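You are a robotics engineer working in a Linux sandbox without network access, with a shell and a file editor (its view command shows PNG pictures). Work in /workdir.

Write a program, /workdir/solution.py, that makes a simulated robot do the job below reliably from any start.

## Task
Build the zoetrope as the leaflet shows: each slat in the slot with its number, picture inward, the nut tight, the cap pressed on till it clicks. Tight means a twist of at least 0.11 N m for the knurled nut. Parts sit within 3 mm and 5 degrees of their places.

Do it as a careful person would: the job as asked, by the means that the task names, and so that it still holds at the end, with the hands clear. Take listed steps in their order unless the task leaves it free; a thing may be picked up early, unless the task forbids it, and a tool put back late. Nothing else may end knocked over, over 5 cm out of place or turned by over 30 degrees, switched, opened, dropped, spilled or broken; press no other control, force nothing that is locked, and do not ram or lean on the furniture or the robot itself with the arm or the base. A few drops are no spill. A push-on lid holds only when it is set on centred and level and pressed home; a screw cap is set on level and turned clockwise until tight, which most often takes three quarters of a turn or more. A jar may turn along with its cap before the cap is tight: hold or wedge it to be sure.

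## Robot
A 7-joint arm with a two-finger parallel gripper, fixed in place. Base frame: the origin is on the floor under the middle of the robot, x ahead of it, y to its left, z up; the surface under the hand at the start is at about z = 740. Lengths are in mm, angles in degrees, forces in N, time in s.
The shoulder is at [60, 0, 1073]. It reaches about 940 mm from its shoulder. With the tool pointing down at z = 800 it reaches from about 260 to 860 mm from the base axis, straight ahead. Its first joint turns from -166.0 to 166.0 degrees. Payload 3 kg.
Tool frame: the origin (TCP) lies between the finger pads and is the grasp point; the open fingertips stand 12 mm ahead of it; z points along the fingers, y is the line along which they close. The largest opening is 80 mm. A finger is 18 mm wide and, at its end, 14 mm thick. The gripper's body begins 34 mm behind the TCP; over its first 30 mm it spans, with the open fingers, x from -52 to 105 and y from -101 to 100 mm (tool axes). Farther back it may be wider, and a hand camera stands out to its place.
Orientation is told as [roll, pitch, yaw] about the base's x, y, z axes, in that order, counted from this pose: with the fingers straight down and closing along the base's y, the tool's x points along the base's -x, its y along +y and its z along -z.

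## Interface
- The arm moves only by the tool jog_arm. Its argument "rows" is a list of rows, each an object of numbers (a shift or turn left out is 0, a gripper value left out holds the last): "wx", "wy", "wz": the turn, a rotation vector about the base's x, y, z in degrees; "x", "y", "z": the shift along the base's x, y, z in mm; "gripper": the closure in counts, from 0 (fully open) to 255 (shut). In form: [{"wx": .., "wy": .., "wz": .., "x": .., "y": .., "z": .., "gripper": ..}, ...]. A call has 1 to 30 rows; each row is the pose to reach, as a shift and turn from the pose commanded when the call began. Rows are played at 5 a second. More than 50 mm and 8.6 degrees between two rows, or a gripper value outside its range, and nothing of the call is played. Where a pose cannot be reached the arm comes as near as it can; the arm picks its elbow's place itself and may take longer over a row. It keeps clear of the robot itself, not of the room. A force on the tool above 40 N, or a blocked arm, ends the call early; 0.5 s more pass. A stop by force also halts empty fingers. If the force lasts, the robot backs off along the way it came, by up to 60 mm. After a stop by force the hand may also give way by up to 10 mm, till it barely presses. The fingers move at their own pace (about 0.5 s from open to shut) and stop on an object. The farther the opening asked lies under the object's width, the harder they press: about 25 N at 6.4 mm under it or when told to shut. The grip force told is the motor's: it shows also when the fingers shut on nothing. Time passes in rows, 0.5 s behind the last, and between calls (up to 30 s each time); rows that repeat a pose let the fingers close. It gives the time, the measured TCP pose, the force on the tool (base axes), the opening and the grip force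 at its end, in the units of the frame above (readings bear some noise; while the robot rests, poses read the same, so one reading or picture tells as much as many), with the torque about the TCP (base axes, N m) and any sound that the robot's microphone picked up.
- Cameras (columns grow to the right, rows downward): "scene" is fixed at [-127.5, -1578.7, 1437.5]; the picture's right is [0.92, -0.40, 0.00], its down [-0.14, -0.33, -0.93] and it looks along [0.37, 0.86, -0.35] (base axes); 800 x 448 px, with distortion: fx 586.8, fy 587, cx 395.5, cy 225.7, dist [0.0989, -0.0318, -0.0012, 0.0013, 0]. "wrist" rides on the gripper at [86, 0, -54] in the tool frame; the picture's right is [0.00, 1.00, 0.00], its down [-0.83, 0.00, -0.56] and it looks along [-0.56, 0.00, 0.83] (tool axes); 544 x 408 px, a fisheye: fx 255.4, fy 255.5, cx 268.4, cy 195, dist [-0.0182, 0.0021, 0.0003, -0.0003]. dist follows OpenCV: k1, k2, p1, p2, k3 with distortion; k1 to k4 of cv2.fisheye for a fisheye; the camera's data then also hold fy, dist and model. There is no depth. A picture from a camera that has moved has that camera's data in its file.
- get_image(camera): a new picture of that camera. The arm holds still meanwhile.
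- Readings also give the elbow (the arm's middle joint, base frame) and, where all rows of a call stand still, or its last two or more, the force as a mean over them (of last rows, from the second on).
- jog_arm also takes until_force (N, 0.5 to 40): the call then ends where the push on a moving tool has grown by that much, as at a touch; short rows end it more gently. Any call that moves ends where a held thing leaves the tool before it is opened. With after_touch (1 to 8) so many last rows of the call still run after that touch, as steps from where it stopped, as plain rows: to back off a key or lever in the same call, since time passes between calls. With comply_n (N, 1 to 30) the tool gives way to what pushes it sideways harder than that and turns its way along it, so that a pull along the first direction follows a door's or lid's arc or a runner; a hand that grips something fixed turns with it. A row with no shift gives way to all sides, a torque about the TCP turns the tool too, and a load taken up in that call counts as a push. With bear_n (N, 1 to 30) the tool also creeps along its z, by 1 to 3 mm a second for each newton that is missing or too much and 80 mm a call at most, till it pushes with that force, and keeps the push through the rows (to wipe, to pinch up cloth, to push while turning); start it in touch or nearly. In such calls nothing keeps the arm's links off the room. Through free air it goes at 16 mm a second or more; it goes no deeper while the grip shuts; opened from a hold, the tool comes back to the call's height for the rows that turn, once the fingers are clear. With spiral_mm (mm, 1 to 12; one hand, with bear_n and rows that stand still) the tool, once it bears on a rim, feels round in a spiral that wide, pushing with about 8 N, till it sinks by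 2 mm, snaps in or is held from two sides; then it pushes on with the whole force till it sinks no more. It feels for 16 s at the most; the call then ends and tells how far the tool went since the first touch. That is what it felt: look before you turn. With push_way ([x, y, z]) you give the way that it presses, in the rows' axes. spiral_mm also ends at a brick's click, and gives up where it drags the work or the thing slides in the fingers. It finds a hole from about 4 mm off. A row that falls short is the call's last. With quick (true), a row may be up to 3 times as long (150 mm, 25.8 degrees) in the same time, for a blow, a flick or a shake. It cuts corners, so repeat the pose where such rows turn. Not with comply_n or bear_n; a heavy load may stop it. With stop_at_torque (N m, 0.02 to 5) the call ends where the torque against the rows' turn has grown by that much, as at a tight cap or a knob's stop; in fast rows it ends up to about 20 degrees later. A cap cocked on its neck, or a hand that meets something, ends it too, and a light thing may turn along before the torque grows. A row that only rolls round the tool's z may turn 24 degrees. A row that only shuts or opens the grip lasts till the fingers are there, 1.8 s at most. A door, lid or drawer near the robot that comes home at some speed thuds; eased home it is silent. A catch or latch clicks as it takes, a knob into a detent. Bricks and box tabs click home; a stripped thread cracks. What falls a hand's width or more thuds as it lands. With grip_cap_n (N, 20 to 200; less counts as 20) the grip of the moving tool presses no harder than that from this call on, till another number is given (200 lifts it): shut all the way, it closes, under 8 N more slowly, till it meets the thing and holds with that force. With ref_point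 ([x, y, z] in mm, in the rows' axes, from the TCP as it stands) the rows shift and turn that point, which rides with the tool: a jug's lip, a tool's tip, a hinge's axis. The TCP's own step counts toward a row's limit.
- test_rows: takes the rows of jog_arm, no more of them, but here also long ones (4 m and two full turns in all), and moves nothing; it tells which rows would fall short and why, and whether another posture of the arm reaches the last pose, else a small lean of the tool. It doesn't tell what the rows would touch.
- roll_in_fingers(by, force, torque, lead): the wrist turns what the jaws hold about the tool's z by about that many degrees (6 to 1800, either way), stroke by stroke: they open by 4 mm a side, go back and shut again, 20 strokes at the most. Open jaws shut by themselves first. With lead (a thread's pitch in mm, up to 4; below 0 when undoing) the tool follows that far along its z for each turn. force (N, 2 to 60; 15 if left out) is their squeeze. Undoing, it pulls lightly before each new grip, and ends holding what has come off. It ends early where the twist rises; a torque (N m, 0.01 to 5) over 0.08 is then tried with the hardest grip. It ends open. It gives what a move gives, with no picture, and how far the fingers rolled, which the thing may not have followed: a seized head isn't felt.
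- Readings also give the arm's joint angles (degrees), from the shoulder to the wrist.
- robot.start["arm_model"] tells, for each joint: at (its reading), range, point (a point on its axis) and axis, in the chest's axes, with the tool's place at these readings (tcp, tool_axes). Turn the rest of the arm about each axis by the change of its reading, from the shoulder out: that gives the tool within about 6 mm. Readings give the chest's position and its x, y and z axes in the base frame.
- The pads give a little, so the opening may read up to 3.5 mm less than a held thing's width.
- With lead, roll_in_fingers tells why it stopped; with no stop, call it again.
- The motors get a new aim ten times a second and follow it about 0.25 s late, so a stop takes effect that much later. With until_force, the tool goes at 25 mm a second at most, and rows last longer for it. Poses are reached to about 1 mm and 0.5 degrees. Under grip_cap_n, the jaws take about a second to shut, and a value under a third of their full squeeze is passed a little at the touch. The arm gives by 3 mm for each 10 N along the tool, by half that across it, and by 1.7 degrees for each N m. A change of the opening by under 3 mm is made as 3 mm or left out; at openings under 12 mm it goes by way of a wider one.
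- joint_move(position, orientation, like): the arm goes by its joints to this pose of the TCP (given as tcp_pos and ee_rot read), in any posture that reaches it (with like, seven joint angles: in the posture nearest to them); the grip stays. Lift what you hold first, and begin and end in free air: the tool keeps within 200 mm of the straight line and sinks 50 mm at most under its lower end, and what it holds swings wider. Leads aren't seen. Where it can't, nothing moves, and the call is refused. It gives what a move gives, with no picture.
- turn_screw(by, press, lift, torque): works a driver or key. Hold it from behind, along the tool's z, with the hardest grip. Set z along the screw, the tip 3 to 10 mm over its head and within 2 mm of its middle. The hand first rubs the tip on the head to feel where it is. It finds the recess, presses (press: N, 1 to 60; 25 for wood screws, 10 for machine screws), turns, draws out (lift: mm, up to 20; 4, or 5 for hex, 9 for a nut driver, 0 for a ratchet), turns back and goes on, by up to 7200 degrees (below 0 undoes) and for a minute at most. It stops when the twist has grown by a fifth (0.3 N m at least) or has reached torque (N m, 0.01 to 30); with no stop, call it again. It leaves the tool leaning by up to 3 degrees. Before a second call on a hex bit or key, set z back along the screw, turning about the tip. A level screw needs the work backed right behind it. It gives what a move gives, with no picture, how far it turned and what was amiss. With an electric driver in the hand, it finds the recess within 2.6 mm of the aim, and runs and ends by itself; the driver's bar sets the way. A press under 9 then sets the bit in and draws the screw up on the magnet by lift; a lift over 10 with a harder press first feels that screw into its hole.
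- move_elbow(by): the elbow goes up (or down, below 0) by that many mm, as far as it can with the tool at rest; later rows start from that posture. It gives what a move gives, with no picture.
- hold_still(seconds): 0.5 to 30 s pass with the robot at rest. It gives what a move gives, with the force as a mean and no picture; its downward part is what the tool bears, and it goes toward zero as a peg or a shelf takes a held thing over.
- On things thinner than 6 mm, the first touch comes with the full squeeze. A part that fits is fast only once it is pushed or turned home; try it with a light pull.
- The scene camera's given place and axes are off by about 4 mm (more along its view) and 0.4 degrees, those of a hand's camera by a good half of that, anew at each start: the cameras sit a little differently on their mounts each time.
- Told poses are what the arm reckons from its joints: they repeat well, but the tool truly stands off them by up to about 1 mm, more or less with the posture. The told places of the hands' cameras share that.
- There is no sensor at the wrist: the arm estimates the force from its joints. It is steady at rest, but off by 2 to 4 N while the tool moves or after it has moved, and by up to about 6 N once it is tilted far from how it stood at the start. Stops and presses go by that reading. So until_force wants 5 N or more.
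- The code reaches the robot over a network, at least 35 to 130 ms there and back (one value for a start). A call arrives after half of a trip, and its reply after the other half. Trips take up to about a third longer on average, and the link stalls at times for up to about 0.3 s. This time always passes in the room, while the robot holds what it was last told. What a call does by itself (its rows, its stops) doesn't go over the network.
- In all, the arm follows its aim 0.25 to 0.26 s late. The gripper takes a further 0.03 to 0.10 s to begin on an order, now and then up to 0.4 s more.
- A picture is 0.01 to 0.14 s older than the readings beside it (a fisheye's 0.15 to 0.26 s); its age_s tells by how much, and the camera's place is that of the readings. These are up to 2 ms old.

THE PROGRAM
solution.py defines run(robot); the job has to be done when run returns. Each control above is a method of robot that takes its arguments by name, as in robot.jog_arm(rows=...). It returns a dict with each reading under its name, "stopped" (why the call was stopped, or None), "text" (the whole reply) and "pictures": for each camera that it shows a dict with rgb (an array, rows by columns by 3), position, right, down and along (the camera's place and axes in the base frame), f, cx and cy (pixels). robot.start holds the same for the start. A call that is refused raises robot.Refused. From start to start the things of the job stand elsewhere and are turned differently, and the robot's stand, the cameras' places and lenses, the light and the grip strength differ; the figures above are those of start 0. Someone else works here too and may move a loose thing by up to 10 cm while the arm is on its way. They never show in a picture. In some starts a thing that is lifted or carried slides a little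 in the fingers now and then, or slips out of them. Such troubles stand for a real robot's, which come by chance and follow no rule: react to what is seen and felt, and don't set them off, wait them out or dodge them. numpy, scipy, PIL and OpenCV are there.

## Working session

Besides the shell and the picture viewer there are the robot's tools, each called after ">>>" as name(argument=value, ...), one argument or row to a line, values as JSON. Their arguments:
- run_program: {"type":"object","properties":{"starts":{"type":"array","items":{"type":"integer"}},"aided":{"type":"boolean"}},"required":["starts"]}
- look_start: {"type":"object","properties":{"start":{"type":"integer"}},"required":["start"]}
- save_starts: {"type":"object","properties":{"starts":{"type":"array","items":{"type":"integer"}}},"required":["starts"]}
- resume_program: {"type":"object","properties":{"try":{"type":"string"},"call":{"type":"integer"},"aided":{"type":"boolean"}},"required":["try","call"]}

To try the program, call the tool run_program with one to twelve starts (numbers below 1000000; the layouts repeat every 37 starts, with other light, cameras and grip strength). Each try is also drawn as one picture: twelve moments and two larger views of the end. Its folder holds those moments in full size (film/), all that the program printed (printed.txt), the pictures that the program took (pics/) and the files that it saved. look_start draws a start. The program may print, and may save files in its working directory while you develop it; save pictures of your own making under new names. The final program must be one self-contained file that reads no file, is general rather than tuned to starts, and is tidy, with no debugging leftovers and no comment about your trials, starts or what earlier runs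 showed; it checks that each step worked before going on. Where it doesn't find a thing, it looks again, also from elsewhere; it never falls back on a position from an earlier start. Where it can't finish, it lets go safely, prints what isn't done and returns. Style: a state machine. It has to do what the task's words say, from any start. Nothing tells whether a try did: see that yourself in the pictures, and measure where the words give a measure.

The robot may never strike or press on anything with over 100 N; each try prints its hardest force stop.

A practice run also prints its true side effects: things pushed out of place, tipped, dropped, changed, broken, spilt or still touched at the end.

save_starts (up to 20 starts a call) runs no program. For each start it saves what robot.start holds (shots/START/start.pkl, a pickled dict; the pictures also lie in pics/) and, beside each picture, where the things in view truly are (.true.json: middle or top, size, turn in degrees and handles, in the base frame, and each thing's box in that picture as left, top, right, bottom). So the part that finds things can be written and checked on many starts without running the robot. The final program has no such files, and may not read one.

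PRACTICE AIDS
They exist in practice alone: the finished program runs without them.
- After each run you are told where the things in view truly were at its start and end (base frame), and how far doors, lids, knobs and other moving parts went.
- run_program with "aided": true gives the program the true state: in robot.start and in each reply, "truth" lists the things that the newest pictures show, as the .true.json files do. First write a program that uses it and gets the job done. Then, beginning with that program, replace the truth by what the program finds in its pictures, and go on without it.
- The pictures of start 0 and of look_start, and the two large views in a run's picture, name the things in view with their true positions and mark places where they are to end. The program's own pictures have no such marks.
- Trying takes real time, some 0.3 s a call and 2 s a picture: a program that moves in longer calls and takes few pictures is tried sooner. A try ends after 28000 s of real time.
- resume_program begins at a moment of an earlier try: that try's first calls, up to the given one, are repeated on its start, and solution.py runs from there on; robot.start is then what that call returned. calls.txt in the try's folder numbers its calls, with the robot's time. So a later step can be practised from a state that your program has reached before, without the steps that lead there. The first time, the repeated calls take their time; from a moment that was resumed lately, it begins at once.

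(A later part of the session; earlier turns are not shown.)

```bash
cd /workdir; sed -n 195,295p src/15_kit*; cat src/40_calib* src/50_edges*
```

```text
    def floor(self, eye, turned, filled):
        """Points along twelve rays on its floor, and which are hidden by neither the hub nor a filled slot's slat."""
        angle, radius = (m.ravel() for m in np.meshgrid(turned - 30 * np.arange(12), np.arange(34, 76, 4.0)))
        points = radius[:, None] * heading(angle) + self.FLOOR * UP
        sight = (eye - points) / np.linalg.norm((eye - points)[:, :2], axis=1, keepdims=True)
        to_axis = -(points * sight)[:, :2].sum(1)
        miss = radius ** 2 - to_axis ** 2
        hidden = (to_axis > 0) & (miss < self.radius ** 2) & (to_axis * sight[:, 2] < 75)
        wall = points + (to_axis + np.sqrt(self.SLOTS ** 2 - miss))[:, None] * sight
        for slot in filled:
            _, side, up = slot.local(wall).T
            hidden |= (wall[:, :2] @ slot.place[:2] > 0) & (abs(side) < 24) & (up < Slat.HEIGHT + 4)
        return points, heading(angle), ~hidden

    def outline(self, eye, filled=()):
        """The dark lines between the sectors of its floor."""
        return self.floor(eye, 15, filled)


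class Foot(Thing):
    name = "foot"
    RADIUS, EDGE, TOP, SHOULDER, SPINDLE = 67, 8.3, 22, 112, 137
    points = np.concatenate([ring(RADIUS, EDGE), ring(45, 15), ring(22, TOP),
                             *(ring(4, z) for z in range(SPINDLE, TOP, -8))])

    def outline(self, eye):
        return circle_edge(self.RADIUS, self.EDGE, 120, wall_view(eye, self.RADIUS, self.EDGE, 120) < 0)


class Hoop(Thing):
    name, tint = "hoop", "red"
    rise = 80
    INNER, OUTER, SKIRT, HEIGHT = 83.4, 98.2, 98.5, 14
    points = np.concatenate([ring(INNER, HEIGHT), ring(91, HEIGHT), ring(SKIRT, HEIGHT), ring(SKIRT, 0)])
    skin = join(patches(ring(86, HEIGHT, 24), UP, 4200), patches(ring(96, HEIGHT, 24), UP, 4200),
                patches(ring(SKIRT, 6, 24), ring(1, 0, 24), 8700))

    def outline(self, eye):
        wall_shows = wall_view(eye, self.OUTER, self.HEIGHT, 90) > -0.1 * unit(eye)[2]
        far = -wall_view(eye, self.INNER, self.HEIGHT, 90)
        return join(circle_edge(self.OUTER, self.HEIGHT, 90, ~wall_shows), circle_edge(self.SKIRT, 0, 90, wall_shows),
                    circle_edge(self.INNER, self.HEIGHT, 90, (far < 0.1) | (far > 0.8)),
                    circle_edge(self.SKIRT - 1, 0, 90, far > 0.85))

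    @cached_property
    def grips(self):
        width = self.OUTER - self.INNER
        return [Grip((self.INNER + width / 2) * heading(out) + 17 * UP, tool_axes(out + 90 * side, lean), 34, width,
                     2 * abs(lean), True) for out, side, lean in product(range(0, 360, 15), (1, -1), (0, 20))]


class Slat(Thing):
    """A picture slat: black, with a white panel on its front that bears a ball of its own hue."""
    rests = (90 * SIDE, -90 * SIDE, 90 * FRONT, -90 * FRONT, 0 * UP)
    flips = (0 * UP, 180 * FRONT, 180 * SIDE, 180 * UP)
    rise = 110
    WIDTH, THICK, HEIGHT, PANEL_BOTTOM, PANEL_TOP = 41, 5, 96, 22, 65.5
    HUES = np.array([2, 16, 32, 50, 80, 127, 169, 194, 228, 268, 306, 341])
    points = lattice([-THICK / 2, THICK / 2], np.linspace(-WIDTH / 2, WIDTH / 2, 7), np.linspace(0, HEIGHT, 11))

    def __init__(self, number):
        self.number, self.name, self.hue = number, f"slat {number}", self.HUES[number - 1]
        self.ball = np.array([self.THICK / 2, 0, 32.5 + 21.7 * np.sin(np.pi * (number - 1) / 12)])

    @cached_property
    def skin(self):
        """Its front, its back with a small pale numeral near the foot, and its rims."""
        x, y, across = self.THICK / 2, self.WIDTH / 2, [-16, -6, 6, 16]
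        return join(patches(lattice(x, across, [4, 10, 92]), FRONT, 850),
                    patches(lattice(x, [-16, 16], [70, 77, 85]), FRONT, 500),
                    patches(lattice(x, [-14, 14], [26, 35, 44, 53, 61]), FRONT, 900, paint=1),
                    patches(lattice(x, [-14, 0, 14], 17), FRONT, 300, paint=2),
                    patches(self.ball + lattice(0, [-4, 4], [-4, 4]), FRONT, 900, paint=2),
                    patches(lattice(-x, [-16, 16], np.arange(4, 93, 11)), -FRONT, 2200),
                    patches(lattice(-x, 0, [4, 48, 72, 92]), -FRONT, 1200),
                    patches(lattice(-x, [-2, 2], [21, 24, 27]), -FRONT, 300, paint=1),
                    *(patches(lattice(0, side * y, [4, 33, 63, 92]), side * SIDE, 300) for side in (1, -1)),
                    *(patches(lattice(0, [-16, 16], z), up * UP, 130) for z, up in ((0, -1), (self.HEIGHT, 1))))

    def outline(self, eye):
        """The edges of its box that part a face in sight from a hidden one."""
        half, pieces = np.array([self.THICK, self.WIDTH, self.HEIGHT]) / 2, []
        for along, count in enumerate((3, 7, 10)):
            run, others = np.eye(3)[along], np.delete(np.eye(3), along, 0)
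            for signs in product((1, -1), repeat=2):
                faces = signs * (others @ (eye - self.middle)) > others @ half
                points = self.middle + half * (signs @ others + np.linspace(-1, 1, count + 2)[1:-1, None] * run)
                pieces.append(line_edge(points, run, faces.sum() == 1))
        return join(*pieces)

    @classmethod
    def head(cls, eye):
        """The outline of its black head while it stands."""
        across, down, back = np.arange(-16, 17, 4), cls.HEIGHT - np.arange(3, 28, 4), -np.sign(eye[0]) * cls.THICK / 2
        sides = (line_edge(lattice(back if side * eye[1] > cls.WIDTH / 2 else -back, side * cls.WIDTH / 2, down), UP)
                 for side in (1, -1))
        return join(line_edge(lattice(back, across, cls.HEIGHT), SIDE),
                    line_edge(lattice(cls.THICK / 2, across, cls.PANEL_TOP), SIDE, eye[0] > 30), *sides)

    @cached_property
    def grips(self):
# ---------------------------------------------------------------- camera calibration

def match_patches(views, centre, z, half, search, ring):
    """Pairs of pixels that show the same mark on a level ring round the centre."""
    grid = level_grid(centre, z, half, 1.0)
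    radius = np.hypot(grid[..., 0] - centre[0], grid[..., 1] - centre[1])
    patch, margin = 12, 13 + search
    usable = (radius > ring[0]) & (radius < ring[1])
    usable &= np.pad(np.ones(np.array(radius.shape) - 2 * margin, bool), margin)
    plans, seen = [], []
    for view in views:
        plan, shown = view.sample(grid, np.log(view.rgb.mean(2) + 8))
        shown &= np.linalg.norm(grid - view.origin, axis=-1) < 1.7 * (view.origin[2] - z)
        plans.append(blur(plan, 1.2) - blur(plan, 5))
        seen.append(usable & (cv2.erode(shown.astype(np.uint8), np.ones((25, 25))) > 0))
    pairs = []
    for a, plan in enumerate(plans):
        corners = cv2.goodFeaturesToTrack(plan, 80, 0.002, 14, mask=seen[a].astype(np.uint8), blockSize=7)
        for u, v in [] if corners is None else corners[:, 0].astype(int):
            mark = plan[v - patch:v + patch + 1, u - patch:u + patch + 1]
            for b in (b for b in range(a + 1, len(plans)) if seen[b][v, u]):
                wide = patch + search
                fit = cv2.matchTemplate(plans[b][v - wide:v + wide + 1, u - wide:u + wide + 1], mark,
                                        cv2.TM_CCOEFF_NORMED)
                _, best, _, (j, i) = cv2.minMaxLoc(fit)
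                if best < 0.75 or min(i, j) == 0 or max(i, j) == 2 * search:
                    continue
                n = fit[i - 1:i + 2, j - 1:j + 2]
                mixed = (n[2, 2] + n[0, 0] - n[2, 0] - n[0, 2]) / 4
                curve = np.array([[n[2, 1] + n[0, 1] - 2 * best, mixed], [mixed, n[1, 2] + n[1, 0] - 2 * best]])
                if np.linalg.eigvalsh(-curve)[0] < 0.02:
                    continue
                slope = np.array([n[2, 1] - n[0, 1], n[1, 2] - n[1, 0]]) / 2
                peak = np.array([i, j]) - search - np.linalg.solve(curve, slope)
                pairs.append((a, b, z, *views[a].pixels(grid[v, u]), *views[b].pixels(grid[v, u] + [*peak, 0])))
    return pairs


def place_bias(shots):
    """By how much the camera's told places stand off the arm's readings, level."""
    slopes = np.vstack([np.c_[np.eye(3)[:, :2], shot.tool.axes] for shot in shots])
    offsets = np.concatenate([shot.picture["position"] - shot.tool.place for shot in shots])
    return np.r_[np.linalg.lstsq(slopes, offsets, rcond=None)[0][:2], 0]


def calibrate(shots, centre, table):
    """The camera's errors and the table's height that make these shots of the disk agree.

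    Also tells the median disagreement that is left, in mm.
    """
    unknown, bias = np.zeros(9), place_bias(shots)
    spread = np.array([30, 30, 30, 3, 3, 3, 30, 10, 10.0])
    for search, scale in ((13, 1.0), (4, 0.3)):
        views = [View(shot, np.r_[unknown[:6], bias]) for shot in shots]
        level = table + unknown[6]
        pairs = np.array(match_patches(views, centre, level + Disk.FLOOR, 100, search, (35, 68))
                         + match_patches(views, centre, level, 230, search, (125, 260)))
        if len(pairs) < 100:
            return np.zeros(9), table, np.inf
        heights = pairs[:, 2] - level

        def spots(x, which, pixels):
            normal = np.array([x[7] / 1000, x[8] / 1000, 1])
            found = np.empty((len(pairs), 2))
            for k, shot in enumerate(shots):
                view, mine = View(shot, np.r_[x[:6], bias]), which == k
                rays = view.rays(pixels[mine])
                depth = ((at(centre, table + x[6]) - view.origin) @ normal + heights[mine]) / (rays @ normal)
                found[mine] = (view.origin + rays * depth[:, None])[:, :2]
            return found

        def misfit(x):
            gaps = spots(x, pairs[:, 0], pairs[:, 3:5]) - spots(x, pairs[:, 1], pairs[:, 5:7])
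            return np.r_[gaps.ravel(), x / spread]

        result = least_squares(misfit, unknown, loss="cauchy", f_scale=scale)
        unknown = result.x
    return np.r_[unknown[:6], bias], table + unknown[6], float(np.median(np.abs(result.fun)))


# ---------------------------------------------------------------- fitting outlines

def edge_offsets(view, points, normals, reach, lines):
    """How far along its normal each point's sharpest edge (or dark line) lies, and how sharp it is."""
    pixel = np.linalg.norm(points - view.origin, axis=1) / view.focal[0]
    count = int(np.ceil(3 * reach / pixel.min())) + 5
    ticks = np.arange(-count, count + 1) * pixel[:, None] / 3
    line = points[:, None] + ticks[..., None] * normals[:, None]
    along = (unit(np.cross(normals, points - view.origin)) * pixel[:, None])[:, None]
    colours, shown = view.sample(line)
    colours = (colours + view.sample(line + along)[0] + view.sample(line - along)[0]) / 3
    if lines:
        bright = np.log(cv2.GaussianBlur(colours.max(2), (0, 0), 1.5, sigmaY=1e-3) + 10)
        sharp = (bright[:, 8:] + bright[:, :-8]) / 2 - bright[:, 4:-4]
    else:
        colours = cv2.GaussianBlur(colours, (0, 0), 1.5, sigmaY=1e-3)
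        change = np.linalg.norm(colours[:, 5:-3] - colours[:, 3:-5], axis=2)
        sharp = change / (np.linalg.norm(colours, axis=2).mean(1, keepdims=True) + 10)
    ticks, each = ticks[:, 4:-4], np.arange(len(points))
    near = (abs(ticks) <= reach + pixel[:, None] / 2) & shown[:, :-8] & shown[:, 8:]
    peak = (sharp * near)[:, 1:-1].argmax(1) + 1
    before, top, after = (sharp[each, peak + k] for k in (-1, 0, 1))
    bend = np.minimum(before + after - 2 * top, -1e-9)
    offsets = ticks[each, peak] + pixel / 3 * np.clip((before - after) / (2 * bend), -1, 1)
    in_sight = near[:, count - 4]
    return offsets, np.where(in_sight & near[each, peak] & (top >= before) & (top >= after), top, 0.0), in_sight


def robust_solve(slopes, values, weights, scale, spread, expected):
    """Weighted least squares that lets go of outliers and keeps within a spread of what is expected."""
    answer, stiff = np.zeros(slopes.shape[1]), (scale / spread) ** 2
    for width in (4, 2, 1, 1, 1):
        w = weights / (1 + ((values - slopes @ answer) / (width * scale)) ** 2) ** 2
        answer = np.linalg.solve((slopes.T * w) @ slopes + np.diag(stiff), (slopes.T * w) @ values + stiff * expected)
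    return answer, values - slopes @ answer


@dataclass
class Fit:
    """A fitted pose, with masks (view by point) of the outline's points in sight and of those on an edge."""
    pose: Pose
    seen: np.ndarray
    met: np.ndarray

    def share(self, least=12):
        return self.met.sum() / max(self.seen.sum(), least)


# How far a fit may stray, along and about a thing's own axes.
SLIDING = np.array([10, 10, 0.01, 0.01, 0.01, 0.01])
TURNING = np.array([10, 10, 0.01, 0.01, 0.01, 6])
SWIVELLING = np.array([10, 10, 0.01, 0.01, 0.01, 20])
TILTING = np.array([10, 10, 10, 5, 5, 0.01])
FREE = np.array([5, 5, 5, 4, 4, 3.0])
BETWEEN_PADS = np.array([8, 0.3, 8, 0.3, 4, 0.3])


def fit_outline(views, outline, start, spread, reach, lines=False):
    """Moves a thing's outline from a starting pose onto the edges in the pictures."""
    x, pose = np.zeros(6), start
    slack = 0.3 + min(np.linalg.norm(view.origin - start.place) for view in views) / 350
    for reach in np.maximum(reach / np.array([1, 2, 4, 8]), 1.6 * slack):
        slopes, values, weights, seen = [], [], [], []
        for view in views:
            eye = pose.local(view.origin)
            points, tangents, shows = outline(eye)
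            normals = unit(np.cross(tangents, points - eye))
            offsets, sharp, in_sight = edge_offsets(view, pose.world(points), normals @ pose.axes.T, reach, lines)
            slopes.append(np.c_[normals, np.radians(np.cross(points, normals))])
            values.append(offsets)
            weights.append(np.clip(sharp / (0.15 if lines else 0.08), 0, 1) ** 2 * shows)
            seen.append(in_sight & shows)
        slopes, values, weights = map(np.concatenate, (slopes, values, weights))
        step, left = robust_solve(slopes, values, weights, reach / 4, spread, -x)
        x = x + step
        pose = start.carry(Pose(x[:3], turn(x[3:])))
    return Fit(pose, np.array(seen), ((weights > 0.1) & (abs(left) < slack)).reshape(len(views), -1))


def fit_stance(views, part, spot):
    """The best fit of a round part that lies on a level spot in one of its stances."""
    fits = []
    for tilt in part.stances:
        lying = part.lying(0 * UP, turn(tilt * SIDE))
        for way in range(0, 360, 45 if tilt % 180 else 360):
            fit = fit_outline(views, posed(part.outline, lying), upright(spot, way), SWIVELLING, 5)
            fits.append(replace(fit, pose=fit.pose.carry(lying)))
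    return max(fits, key=lambda fit: 2 * fit.met.sum() - fit.seen.sum())


def slat_lean(views, slot):
    """How far a slat in the drum leans outward, by the top edge of its white panel; nan where it is not seen."""
    leans = np.arange(-6.5, 6.6, 0.25)
    edge = lattice(Slat.THICK / 2, np.r_[-17:-10:2, 11:18:2], Slat.PANEL_TOP)
    bands = edge + np.array([-2.6, -1.0, 1.0, 2.6])[:, None, None] * UP
    points = slot.world(np.einsum("lij,bpj->lbpi", turn(-leans[:, None] * SIDE), bands))
    total, weight = 0.0, 0.0
    for view in views:
        squareness = unit(slot.local(view.origin) - edge.mean(0))[0]
        colours, shown = view.sample(points)
        bright = np.log(colours.min(-1) + 10).mean(-1)
        contrast = bright[:, :2].mean(1) - bright[:, 2:].mean(1)
        if squareness > 0.25 and shown.all() and contrast.max() > 0.4:
            total, weight = total + squareness * leans[contrast.argmax()], weight + squareness
    return total / weight if weight else np.nan
```

```bash
cd /workdir; cat src/60_spot* src/65_hunt* src/70_bench*
```

```text
# ---------------------------------------------------------------- spotting things by colour

# Red over green and green over blue, as logarithms, against the bench's wood.
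TINTS = {"wood": (0.0, 0.0), "brown": (0.29, -0.09), "grey": (-0.18, -0.40), "green": (-0.53, -0.26),
         "red": (0.70, -0.28), "brass": (0.07, 0.55)}


def tone_of(colours):
    """Red over green, green over blue, and brightness, all as logarithms."""
    r, g, b = np.moveaxis(np.log(colours + 4), -1, 0)
    return np.stack([r - g, g - b, g], -1)


def wood_tone(views, disk):
    """The tone of the bench round the disk."""
    points = disk.world(np.stack([ring(radius, 0, 72) for radius in (115, 125, 135)]))
    return np.median(np.concatenate([tone_of(c[shown]) for c, shown in (view.sample(points) for view in views)]), 0)


def likeness(tone, tint):
    """How much a tone, told against the bench's wood, looks like a tint and like no other."""
    near = {name: np.exp(-((tone[..., 0] - a) ** 2 + (tone[..., 1] - b) ** 2) / (0.008 + 0.09 * (a * a + b * b)))
            for name, (a, b) in TINTS.items()}
    return near[tint] / (sum(near.values()) + 0.03)


def rainbow(colours):
    """Hue as the angle of a complex number, and saturation as its size."""
    return (colours @ np.exp(2j * np.pi * np.arange(3) / 3)) / (colours.sum(-1) + 20)


class Plan:
    """What several views show on a level square."""

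    def __init__(self, views, centre, half, step, wood=np.zeros(3)):
        self.grid, self.step, self.wood = level_grid(centre, centre[2], half, step), step, wood.astype(np.float32)
        self.layers = []
        for view in views:
            colours, shown = view.sample(self.grid)
            steep = unit(view.origin - self.grid)[..., 2]
            self.layers.append((colours, (shown * np.clip(steep - 0.4, 0, 1) ** 2).astype(np.float32)))

    def mean(self, measure):
        """The views' weighted mean of a measure of colour."""
        return sum(w * measure(c) for c, w in self.layers) / (sum(w for _, w in self.layers) + 0.01)

    def tint(self, name):
        return self.mean(lambda colours: likeness(tone_of(colours) - self.wood, name))

    def darker(self, than):
        return self.mean(lambda colours: np.clip((self.wood[2] - than - np.log(colours.max(-1) + 4)) / 0.4, 0, 1))

    def bare(self):
        """Where some view shows the bench's wood."""
        return np.max([(w > 0) * likeness(tone_of(c) - self.wood, "wood") for c, w in self.layers], 0)

    def within(self, place, radius):
        return np.hypot(self.grid[..., 0] - place[0], self.grid[..., 1] - place[1]) < radius

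    def ring_mean(self, image, inner, outer, twist=0):
        """The mean over a ring round each cell, optionally unwinding a phase that goes round with it."""
        reach = int(outer / self.step)
        x, y = np.mgrid[-reach:reach + 1, -reach:reach + 1] * self.step
        kernel = ((np.hypot(x, y) >= inner) & (np.hypot(x, y) <= outer)).astype(float)
        if twist:
            return fftconvolve(image, kernel * np.exp(1j * twist * np.arctan2(-y, -x)) / kernel.sum(), "same")
        return cv2.filter2D(image.astype(np.float32), -1, kernel / kernel.sum())

    def peaks(self, score, least, spacing, most=4):
        """The cells where a score is best, best first."""
        score, found = score.copy(), []
        while len(found) < most and score.max() > least:
            found.append(np.unravel_index(score.argmax(), score.shape))
            score[self.within(self.grid[found[-1]], spacing)] = least
        return found

    def match(self, layers, facings, least, most):
        """The poses at which a pattern of boxes fits best.

        A layer is an image with its boxes: weight, depth from and to, width from and to.
        """
        reach = int(max(np.abs(boxes)[:, 1:].max() for _, boxes in layers) * 1.1 / self.step)
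        x, y = np.mgrid[-reach:reach + 1, -reach:reach + 1] * self.step
        scores = np.zeros((len(facings), *self.grid.shape[:2]), np.float32)
        for score, (c, s, _) in zip(scores, heading(facings)):
            u, v = c * x + s * y, c * y - s * x
            for image, boxes in layers:
                masks = [(weight, (u >= u0) & (u <= u1) & (v >= v0) & (v <= v1)) for weight, u0, u1, v0, v1 in boxes]
                score += cv2.filter2D(image.astype(np.float32), -1, sum(w * m / m.sum() for w, m in masks))
        return [upright(self.grid[cell], facings[scores.argmax(0)[cell]])
                for cell in self.peaks(scores.max(0), least, 200, most)]


def spot_disk(plan):
    """Places where the disk's ring of hues shows, best first."""
    swirl = plan.ring_mean(plan.mean(rainbow), 28, 78, twist=1)
    return [plan.grid[cell] for cell in plan.peaks(abs(swirl), 0.12, 100, 2)]


def slot_one(views, centre):
    """The heading of slot 1 that fits the hues round the middle of the disk's floor best."""
    angles = np.arange(0, 360, 2.0)
    points = centre + np.arange(36, 76, 6.0)[:, None, None] * heading(angles)
    hues = sum((rainbow(colours) * shown).sum(0) for colours, shown in (view.sample(points) for view in views))
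    sector = np.round((angles[:, None] - angles) / 30).astype(int) % 12
    return angles[(np.exp(-1j * np.radians(Slat.HUES[sector])) @ hues).real.argmax()]


def sectors_agree(views, disk, filled):
    """Whether the hues of the sectors in sight fit the disk's pose better than any other with the same lines."""
    hues = 0
    for view in views:
        points, _, shows = DISK.floor(disk.local(view.origin), 0, filled)
        colours, shown = view.sample(disk.world(points))
        hues = hues + (rainbow(colours) * (shows & shown)).reshape(-1, 12).sum(0)
    return np.argmax([(np.exp(-1j * np.radians(np.roll(Slat.HUES, by))) @ hues).real for by in range(12)]) == 0


def spot_round(plan, tint, inner, outer, least, masked=False):
    """Places where a ring or disc of this tint stands out from what is round it, best first."""
    alike = plan.tint(tint)
    score = plan.ring_mean(alike, inner, 0.9 * outer) - plan.ring_mean(alike, outer + 6, outer + 18)
    return [plan.grid[cell] for cell in plan.peaks(np.where(masked, 0, score), least, max(outer, 25))]


def spot_racks(plan, facing, filled=Rack.slots):
    """Rows of black slat heads that face roughly this way."""
    boxes = [(1 / len(filled), -3, 3, slot.place[1] - 18, slot.place[1] + 18) for slot in filled]
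    boxes += [(-0.5, 14, 26, -150, 150), (-0.5, -26, -14, -150, 150),
              (-0.2, -3, 3, 164, 200), (-0.2, -3, 3, -200, -164)]
    return plan.match([(plan.darker(0.35), boxes)], facing + np.arange(-44, 45, 1.5), 0.15, 4)


def spot_leaflet(plan, facing):
    """The leaflet, by its pale patch with wood round it."""
    bare, half = plan.bare(), Leaflet.WIDTH / 2
    patch = (-50, -2, -half, half)
    round_it = [(1, 2, 24, -half, half), (0.5, -50, 10, half + 4, half + 30), (0.5, -50, 10, -half - 30, -half - 4)]
    return plan.match([((1 - bare) * plan.tint("grey"), [(1, *patch)]), (bare, [(-1, *patch), *round_it])],
                      facing + np.arange(-44, 45, 2.0), 1.7, 1)


def ball_colour(views, slat):
    """The colour, as by rainbow, of the ball on a slat with this pose; 0 where no view faces it."""
    heights = np.arange(Slat.PANEL_BOTTOM + 4, Slat.PANEL_TOP - 3, 1.5)
    points = slat.world(lattice(Slat.THICK / 2, np.arange(-4, 5, 2), heights).reshape(5, -1, 3))
    total, weight = 0j, 1e-3
    for view in views:
        squareness = unit(view.origin - points[0, 0]) @ slat.axes[:, 0]
        colours, shown = view.sample(points)
        if squareness > 0.2 and shown.all():
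            hues = rainbow(colours).mean(0)
            total += squareness ** 2 * hues[np.argsort(abs(hues))[-7:]].mean()
            weight += squareness ** 2
    return total / weight


def hue_error(colour, hue):
    return np.where(abs(colour) < 0.08, 180, abs(wrap(np.angle(colour, deg=True) - hue)))


# ---------------------------------------------------------------- finding a thing that has fallen

def paint_evidence(view, thing, wood):
    """For each pixel and each paint of a thing: 1 where it shows that paint, 0 for another of them, else -1.

    In the shade a tint may be deeper than it is in the light.
    """
    tone = tone_of(view.rgb) - wood
    bare, light = likeness(tone, "wood"), np.log(view.rgb.max(2) + 4)
    if thing in SLATS:
        shade = np.average(light, weights=bare ** 4 + 1e-6) - light
        dark = np.clip((shade - 0.45 - 0.45 * bare) / 0.3, 0, 1)
        layers = [dark * (1 - likeness(tone, "green")), (1 - dark) * likeness(tone, "grey"),
                  (1 - bare) * np.clip(2 - hue_error(rainbow(view.rgb) / 2, thing.hue) / 10, 0, 1)]
    else:
        layers = [likeness(np.minimum(tone, [0.8, 0.65, 9]), thing.tint)]
    layers = np.stack([blur(layer.astype(np.float32), 0.7) for layer in layers], -1)
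    return layers + np.minimum(layers.sum(-1, keepdims=True), 1) - 1


def pixel_weights(view, solids, wood):
    """How much each pixel counts: less off the bench or on a known thing, and nothing on the hand."""
    pixels = np.mgrid[:view.rgb.shape[1], :view.rgb.shape[0]].T
    weights = np.full(pixels.shape[:2], 0.15, np.float32)
    bare = (blur(likeness(tone_of(view.rgb) - wood, "wood"), 2) > 0.6).astype(np.uint8)
    for patch in sorted(cv2.findContours(bare, cv2.RETR_EXTERNAL, cv2.CHAIN_APPROX_SIMPLE)[0], key=cv2.contourArea)[-1:]:
        cv2.fillConvexPoly(weights, cv2.convexHull(patch), 1.0)
    radii = 8 * view.focal[0] / np.linalg.norm(solids - view.origin, axis=1)
    for pixel, radius in zip(view.pixels(solids).round().astype(int).tolist(), radii):
        cv2.circle(weights, pixel, int(radius), 0.3, -1)
    return weights * view.sample(view.origin + 300 * view.rays(pixels))[1]


class Hunt:
    """Looks for a thing that may lie in any way, by how well its skin matches the paints that some views show."""

    def __init__(self, thing, views, bench):
        self.thing, self.views, self.bench = thing, views, bench
        self.chance = np.random.default_rng(0)
        self.weights = [pixel_weights(view, bench.solids((thing,)), bench.wood) for view in views]
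        self.evidence = [paint_evidence(view, thing, bench.wood) * weights[..., None]
                         for view, weights in zip(views, self.weights)]

    def seeds(self, centre, half, shoulder):
        """The places over the bench that look most like some paint of it in all views."""
        plan = Plan(self.views, at(centre, self.bench.table), half + 100, 4, self.bench.wood)
        over_bench = plan.ring_mean(plan.tint("wood"), 0, 130) > 0.3
        over_bench &= plan.within(centre, half) & ~plan.within(shoulder, 240)
        grids, alike = plan.grid + lattice(0, 0, [5, 20, 40, 65, 90, 120])[:, None, None], 0
        for view, evidence in zip(self.views, self.evidence):
            values, shown = view.sample(grids, blur(evidence.max(2), min(self.thing.box[0, 3] / 5, 4)))
            alike = alike + values * shown
        return [grids[alike.argmax(0)[cell]][cell] for cell in plan.peaks(alike.max(0) * over_bench, 0.1, 45, 5)]

    def score(self, middles, axes):
        """For each of many poses, the area of skin that matches less that which does not, and the area in sight."""
        points, normals, paints = self.thing.skin
        points = middles[:, None] + (points - self.thing.middle) @ axes.transpose(0, 2, 1)
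        normals, matched, seen = normals @ axes.transpose(0, 2, 1), 0, 0
        for view, weights, evidence in zip(self.views, self.weights, self.evidence):
            pixels = np.clip(view.pixels(points).round(), 0, np.array(weights.shape[::-1]) - 1).astype(int)
            areas = np.maximum((normals * unit(view.origin - middles)[:, None]).sum(2), 0)
            matched += (areas * evidence[pixels[..., 1], pixels[..., 0], paints]).sum(1)
            seen += (areas * weights[pixels[..., 1], pixels[..., 0]]).sum(1)
        return matched, seen

    def flipped(self, middles, axes):
        flips = turn(np.array(self.thing.flips))
        return np.repeat(middles, len(flips), 0), (axes[:, None] @ flips).reshape(-1, 3, 3)

    def climb(self, seed):
        """The best pose near a seed, by keeping the best of many and shaking them less and less."""
        body = self.thing.points - self.thing.middle
        middles, axes = np.tile(seed, (3000, 1)), Rotation.random(3000, self.chance).as_matrix()
        for shake in np.geomspace(0.35, 0.015, 16):
            steps = shake * self.chance.uniform(0, 1, (len(middles), 1))
            middles = middles + np.abs(body).max() * steps * self.chance.normal(size=middles.shape)
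            axes = turn(90 * steps * self.chance.normal(size=middles.shape)) @ axes
            middles[:, 2] = np.maximum(middles[:, 2], self.bench.table - (axes[:, 2] @ body.T).min(1))
            strayed = np.linalg.norm(middles - seed, axis=1) > np.abs(body).max() + 10
            best = np.argsort(1e5 * strayed - self.score(middles, axes)[0])[:60]
            flips = self.flipped(middles[best], axes[best])
            middles, axes = (np.r_[np.repeat(all_[best], 12, 0), more] for all_, more in zip((middles, axes), flips))
        return Pose(middles[0] - axes[0] @ self.thing.middle, axes[0])

    def judge(self, fit):
        """How far a fit can be trusted, up to 1, and its pose turned the right way round."""
        thing = self.thing
        middles, axes = self.flipped(fit.pose.world(thing.middle)[None], fit.pose.axes[None])
        matched, seen = self.score(middles, axes)
        matches = matched / (seen + 1)
        best = np.argmax(matches + 0.1 * (thing in STACK) * axes[:, 2, 2])
        taken = any(np.linalg.norm(self.bench.pose(other).world(other.middle) - middles[0]) < 9
                    for other in ORDER if other is not thing and self.bench.knows(other))
        trust = fit.share(60) * min(matches[best] / 0.6, 1) * (not taken)
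        return trust, Pose(middles[0] - axes[best] @ thing.middle, axes[best])

    def best(self, guesses, seeds):
        """What judge tells of the fits from some guesses and from the poses near some seeds, the most trusted first."""
        fits = (fit_outline(self.views, self.thing.outline, guess, FREE, 4)
                for guess in (*guesses, *map(self.climb, seeds)))
        return sorted(map(self.judge, fits), key=lambda verdict: -verdict[0])

    def confirm(self, guess):
        """What judge tells of the best fit near a guess; a round part more likely lies in a stance than not."""
        middle = self.thing.middle
        trust, pose = self.best([guess], [guess.world(middle)] * 3)[0]
        if self.thing.stances:
            verdict = self.judge(fit_stance(self.views, self.thing, self.bench.ground(pose.world(middle))))
            if verdict[0] > 0.75 * trust:
                return verdict
        return trust, pose


# ---------------------------------------------------------------- what is known of the bench

class Bench:
    """Where everything was seen last: each thing's holder, if it has one, and its pose on that.

    Things that have been taken up or have gone missing since are away.
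    """

    def __init__(self):
        self.table = 740.0
        self.wood = np.zeros(3)
        self.free_spots = np.zeros((0, 3))
        self.stands = {}
        self.away = set()
        self.done = []

    @property
    def next(self):
        """The first thing of the leaflet that is not in its place yet."""
        return next((thing for thing in ORDER if thing not in self.done), None)

    def knows(self, thing):
        return thing in self.stands and thing not in self.away

    def holder(self, thing):
        return self.stands[thing][0]

    def pose(self, thing):
        holder, pose = self.stands[thing]
        return self.pose(holder).carry(pose) if holder else pose

    def place(self, thing):
        return self.pose(thing).place

    def home(self, thing):
        holder, pose = HOMES[thing]
        return self.pose(holder).carry(pose)

    def slats_in(self, holder):
        return [slat for slat in SLATS if self.knows(slat) and self.holder(slat) is holder]

    def filled(self, holder):
        return [self.stands[slat][1] for slat in self.slats_in(holder)]

    def free_slots(self, holder):
        """The empty slots of a holder, each either way round."""
        taken = self.filled(holder)
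        free = (slot for slot in holder.slots if all(apart(slot.place, other.place) > 9 for other in taken))
        return [way for slot in free for way in (slot, slot.spun(180))]

    def ground(self, point):
        """The spot under a point, on the bench or on the disk's floor."""
        floor = self.pose(DISK).world(Disk.FLOOR * UP)
        on_disk = self.knows(DISK) and apart(point, floor) < Disk.SLOTS and point[2] > floor[2]
        return at(point, floor[2] if on_disk else self.table)

    def lies_askew(self, thing):
        """Whether a thing is neither in a holder nor standing on the bench as it did at first."""
        holder, pose = self.stands[thing]
        return not holder and (thing in SLATS or pose.tilt > 1 or pose.place[2] > self.table + 1)

    def put(self, thing, holder, pose):
        self.stands[thing] = holder, pose
        self.away.discard(thing)
        if HOMES.get(thing) == (holder, pose) and thing not in self.done:
            self.done.append(thing)

    def mount(self, thing):
        self.put(thing, *HOMES[thing])

    def lose(self, thing):
        self.away.add(thing)
        self.done = [other for other in self.done if other is not thing]

    def enter(self, thing, pose):
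        """Notes where a thing was seen; the disk on its spindle also tells where the foot is."""
        if thing is DISK and DISK in self.done:
            self.put(FOOT, None, upright(at(pose.place, self.table)))
            self.put(DISK, FOOT, HOMES[DISK][1].spun(pose.facing))
        else:
            self.put(thing, None, pose)

    def enter_fallen(self, thing, pose):
        """Notes a thing that may lie in any way; one that is all but in a slot, on the spindle or flat is set right."""
        self.lose(thing)
        middle, lowest = pose.world(thing.middle), pose.world(thing.points)[:, 2].min()
        for holder in (DISK, *RACKS) if thing in SLATS else ():
            for slot in self.free_slots(holder):
                stand = self.pose(holder).carry(slot)
                if np.linalg.norm(stand.world(thing.middle) - middle) < 6 and angle_between(stand.axes, pose.axes) < 7:
                    return self.put(thing, holder, slot)
        if thing in (NUT, CAP) and apart(middle, self.place(FOOT)) < 4 and pose.tilt < 15:
            return self.put(thing, FOOT, upright((pose.place[2] - self.table) * UP))
        for up in (turn(rest)[2] for rest in thing.rests):
            if lowest < self.table + 3 and pose.axes[2] @ up > np.cos(np.radians(4)):
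                error = Rotation.align_vectors(UP, pose.axes @ up)[0].as_matrix()
                pose = thing.lying(at(middle, self.table), error @ pose.axes)
        return self.put(thing, None, pose)

    def imagined(self, thing, pose):
        """The bench as it would be with a thing at another pose."""
        other = copy(self)
        other.stands, other.away, other.done = dict(self.stands), set(self.away), list(self.done)
        other.enter(thing, pose)
        return other

    def before(self, thing):
        """The bench as it will be when this thing's turn has come."""
        later = self.imagined(FOOT, self.pose(FOOT))
        for earlier in ORDER[:ORDER.index(thing)]:
            if earlier not in self.done:
                later.mount(earlier)
        return later

    def solids(self, without=()):
        """Points on everything but these things."""
        things = (thing for thing in self.stands if thing not in without and thing not in self.away)
        return np.concatenate([np.zeros((1, 3)), *(self.pose(thing).world(thing.points) for thing in things)])

    def tallest(self):
        """The height of the highest thing but the leaflet."""
        return max(self.table + Foot.SPINDLE, self.solids((LEAFLET,))[:, 2].max())

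    def clearances(self):
        """How far each free spot is from all things, and from where the drum will be."""
        taken = np.r_[self.solids(), self.home(DISK).world(DISK.points)]
        return cKDTree(taken[:, :2]).query(self.free_spots[:, :2])[0]

    def mark_extent(self):
        """Notes the spots among the kit, where there is surely bench to set something down on."""
        hull = cv2.convexHull(self.solids()[1:, :2].astype(np.float32))
        spots = level_grid(self.place(FOOT), self.table, 700, 20).reshape(-1, 3)
        self.free_spots = spots[[cv2.pointPolygonTest(hull, (x, y), True) > 35 for x, y, _ in spots]]
```

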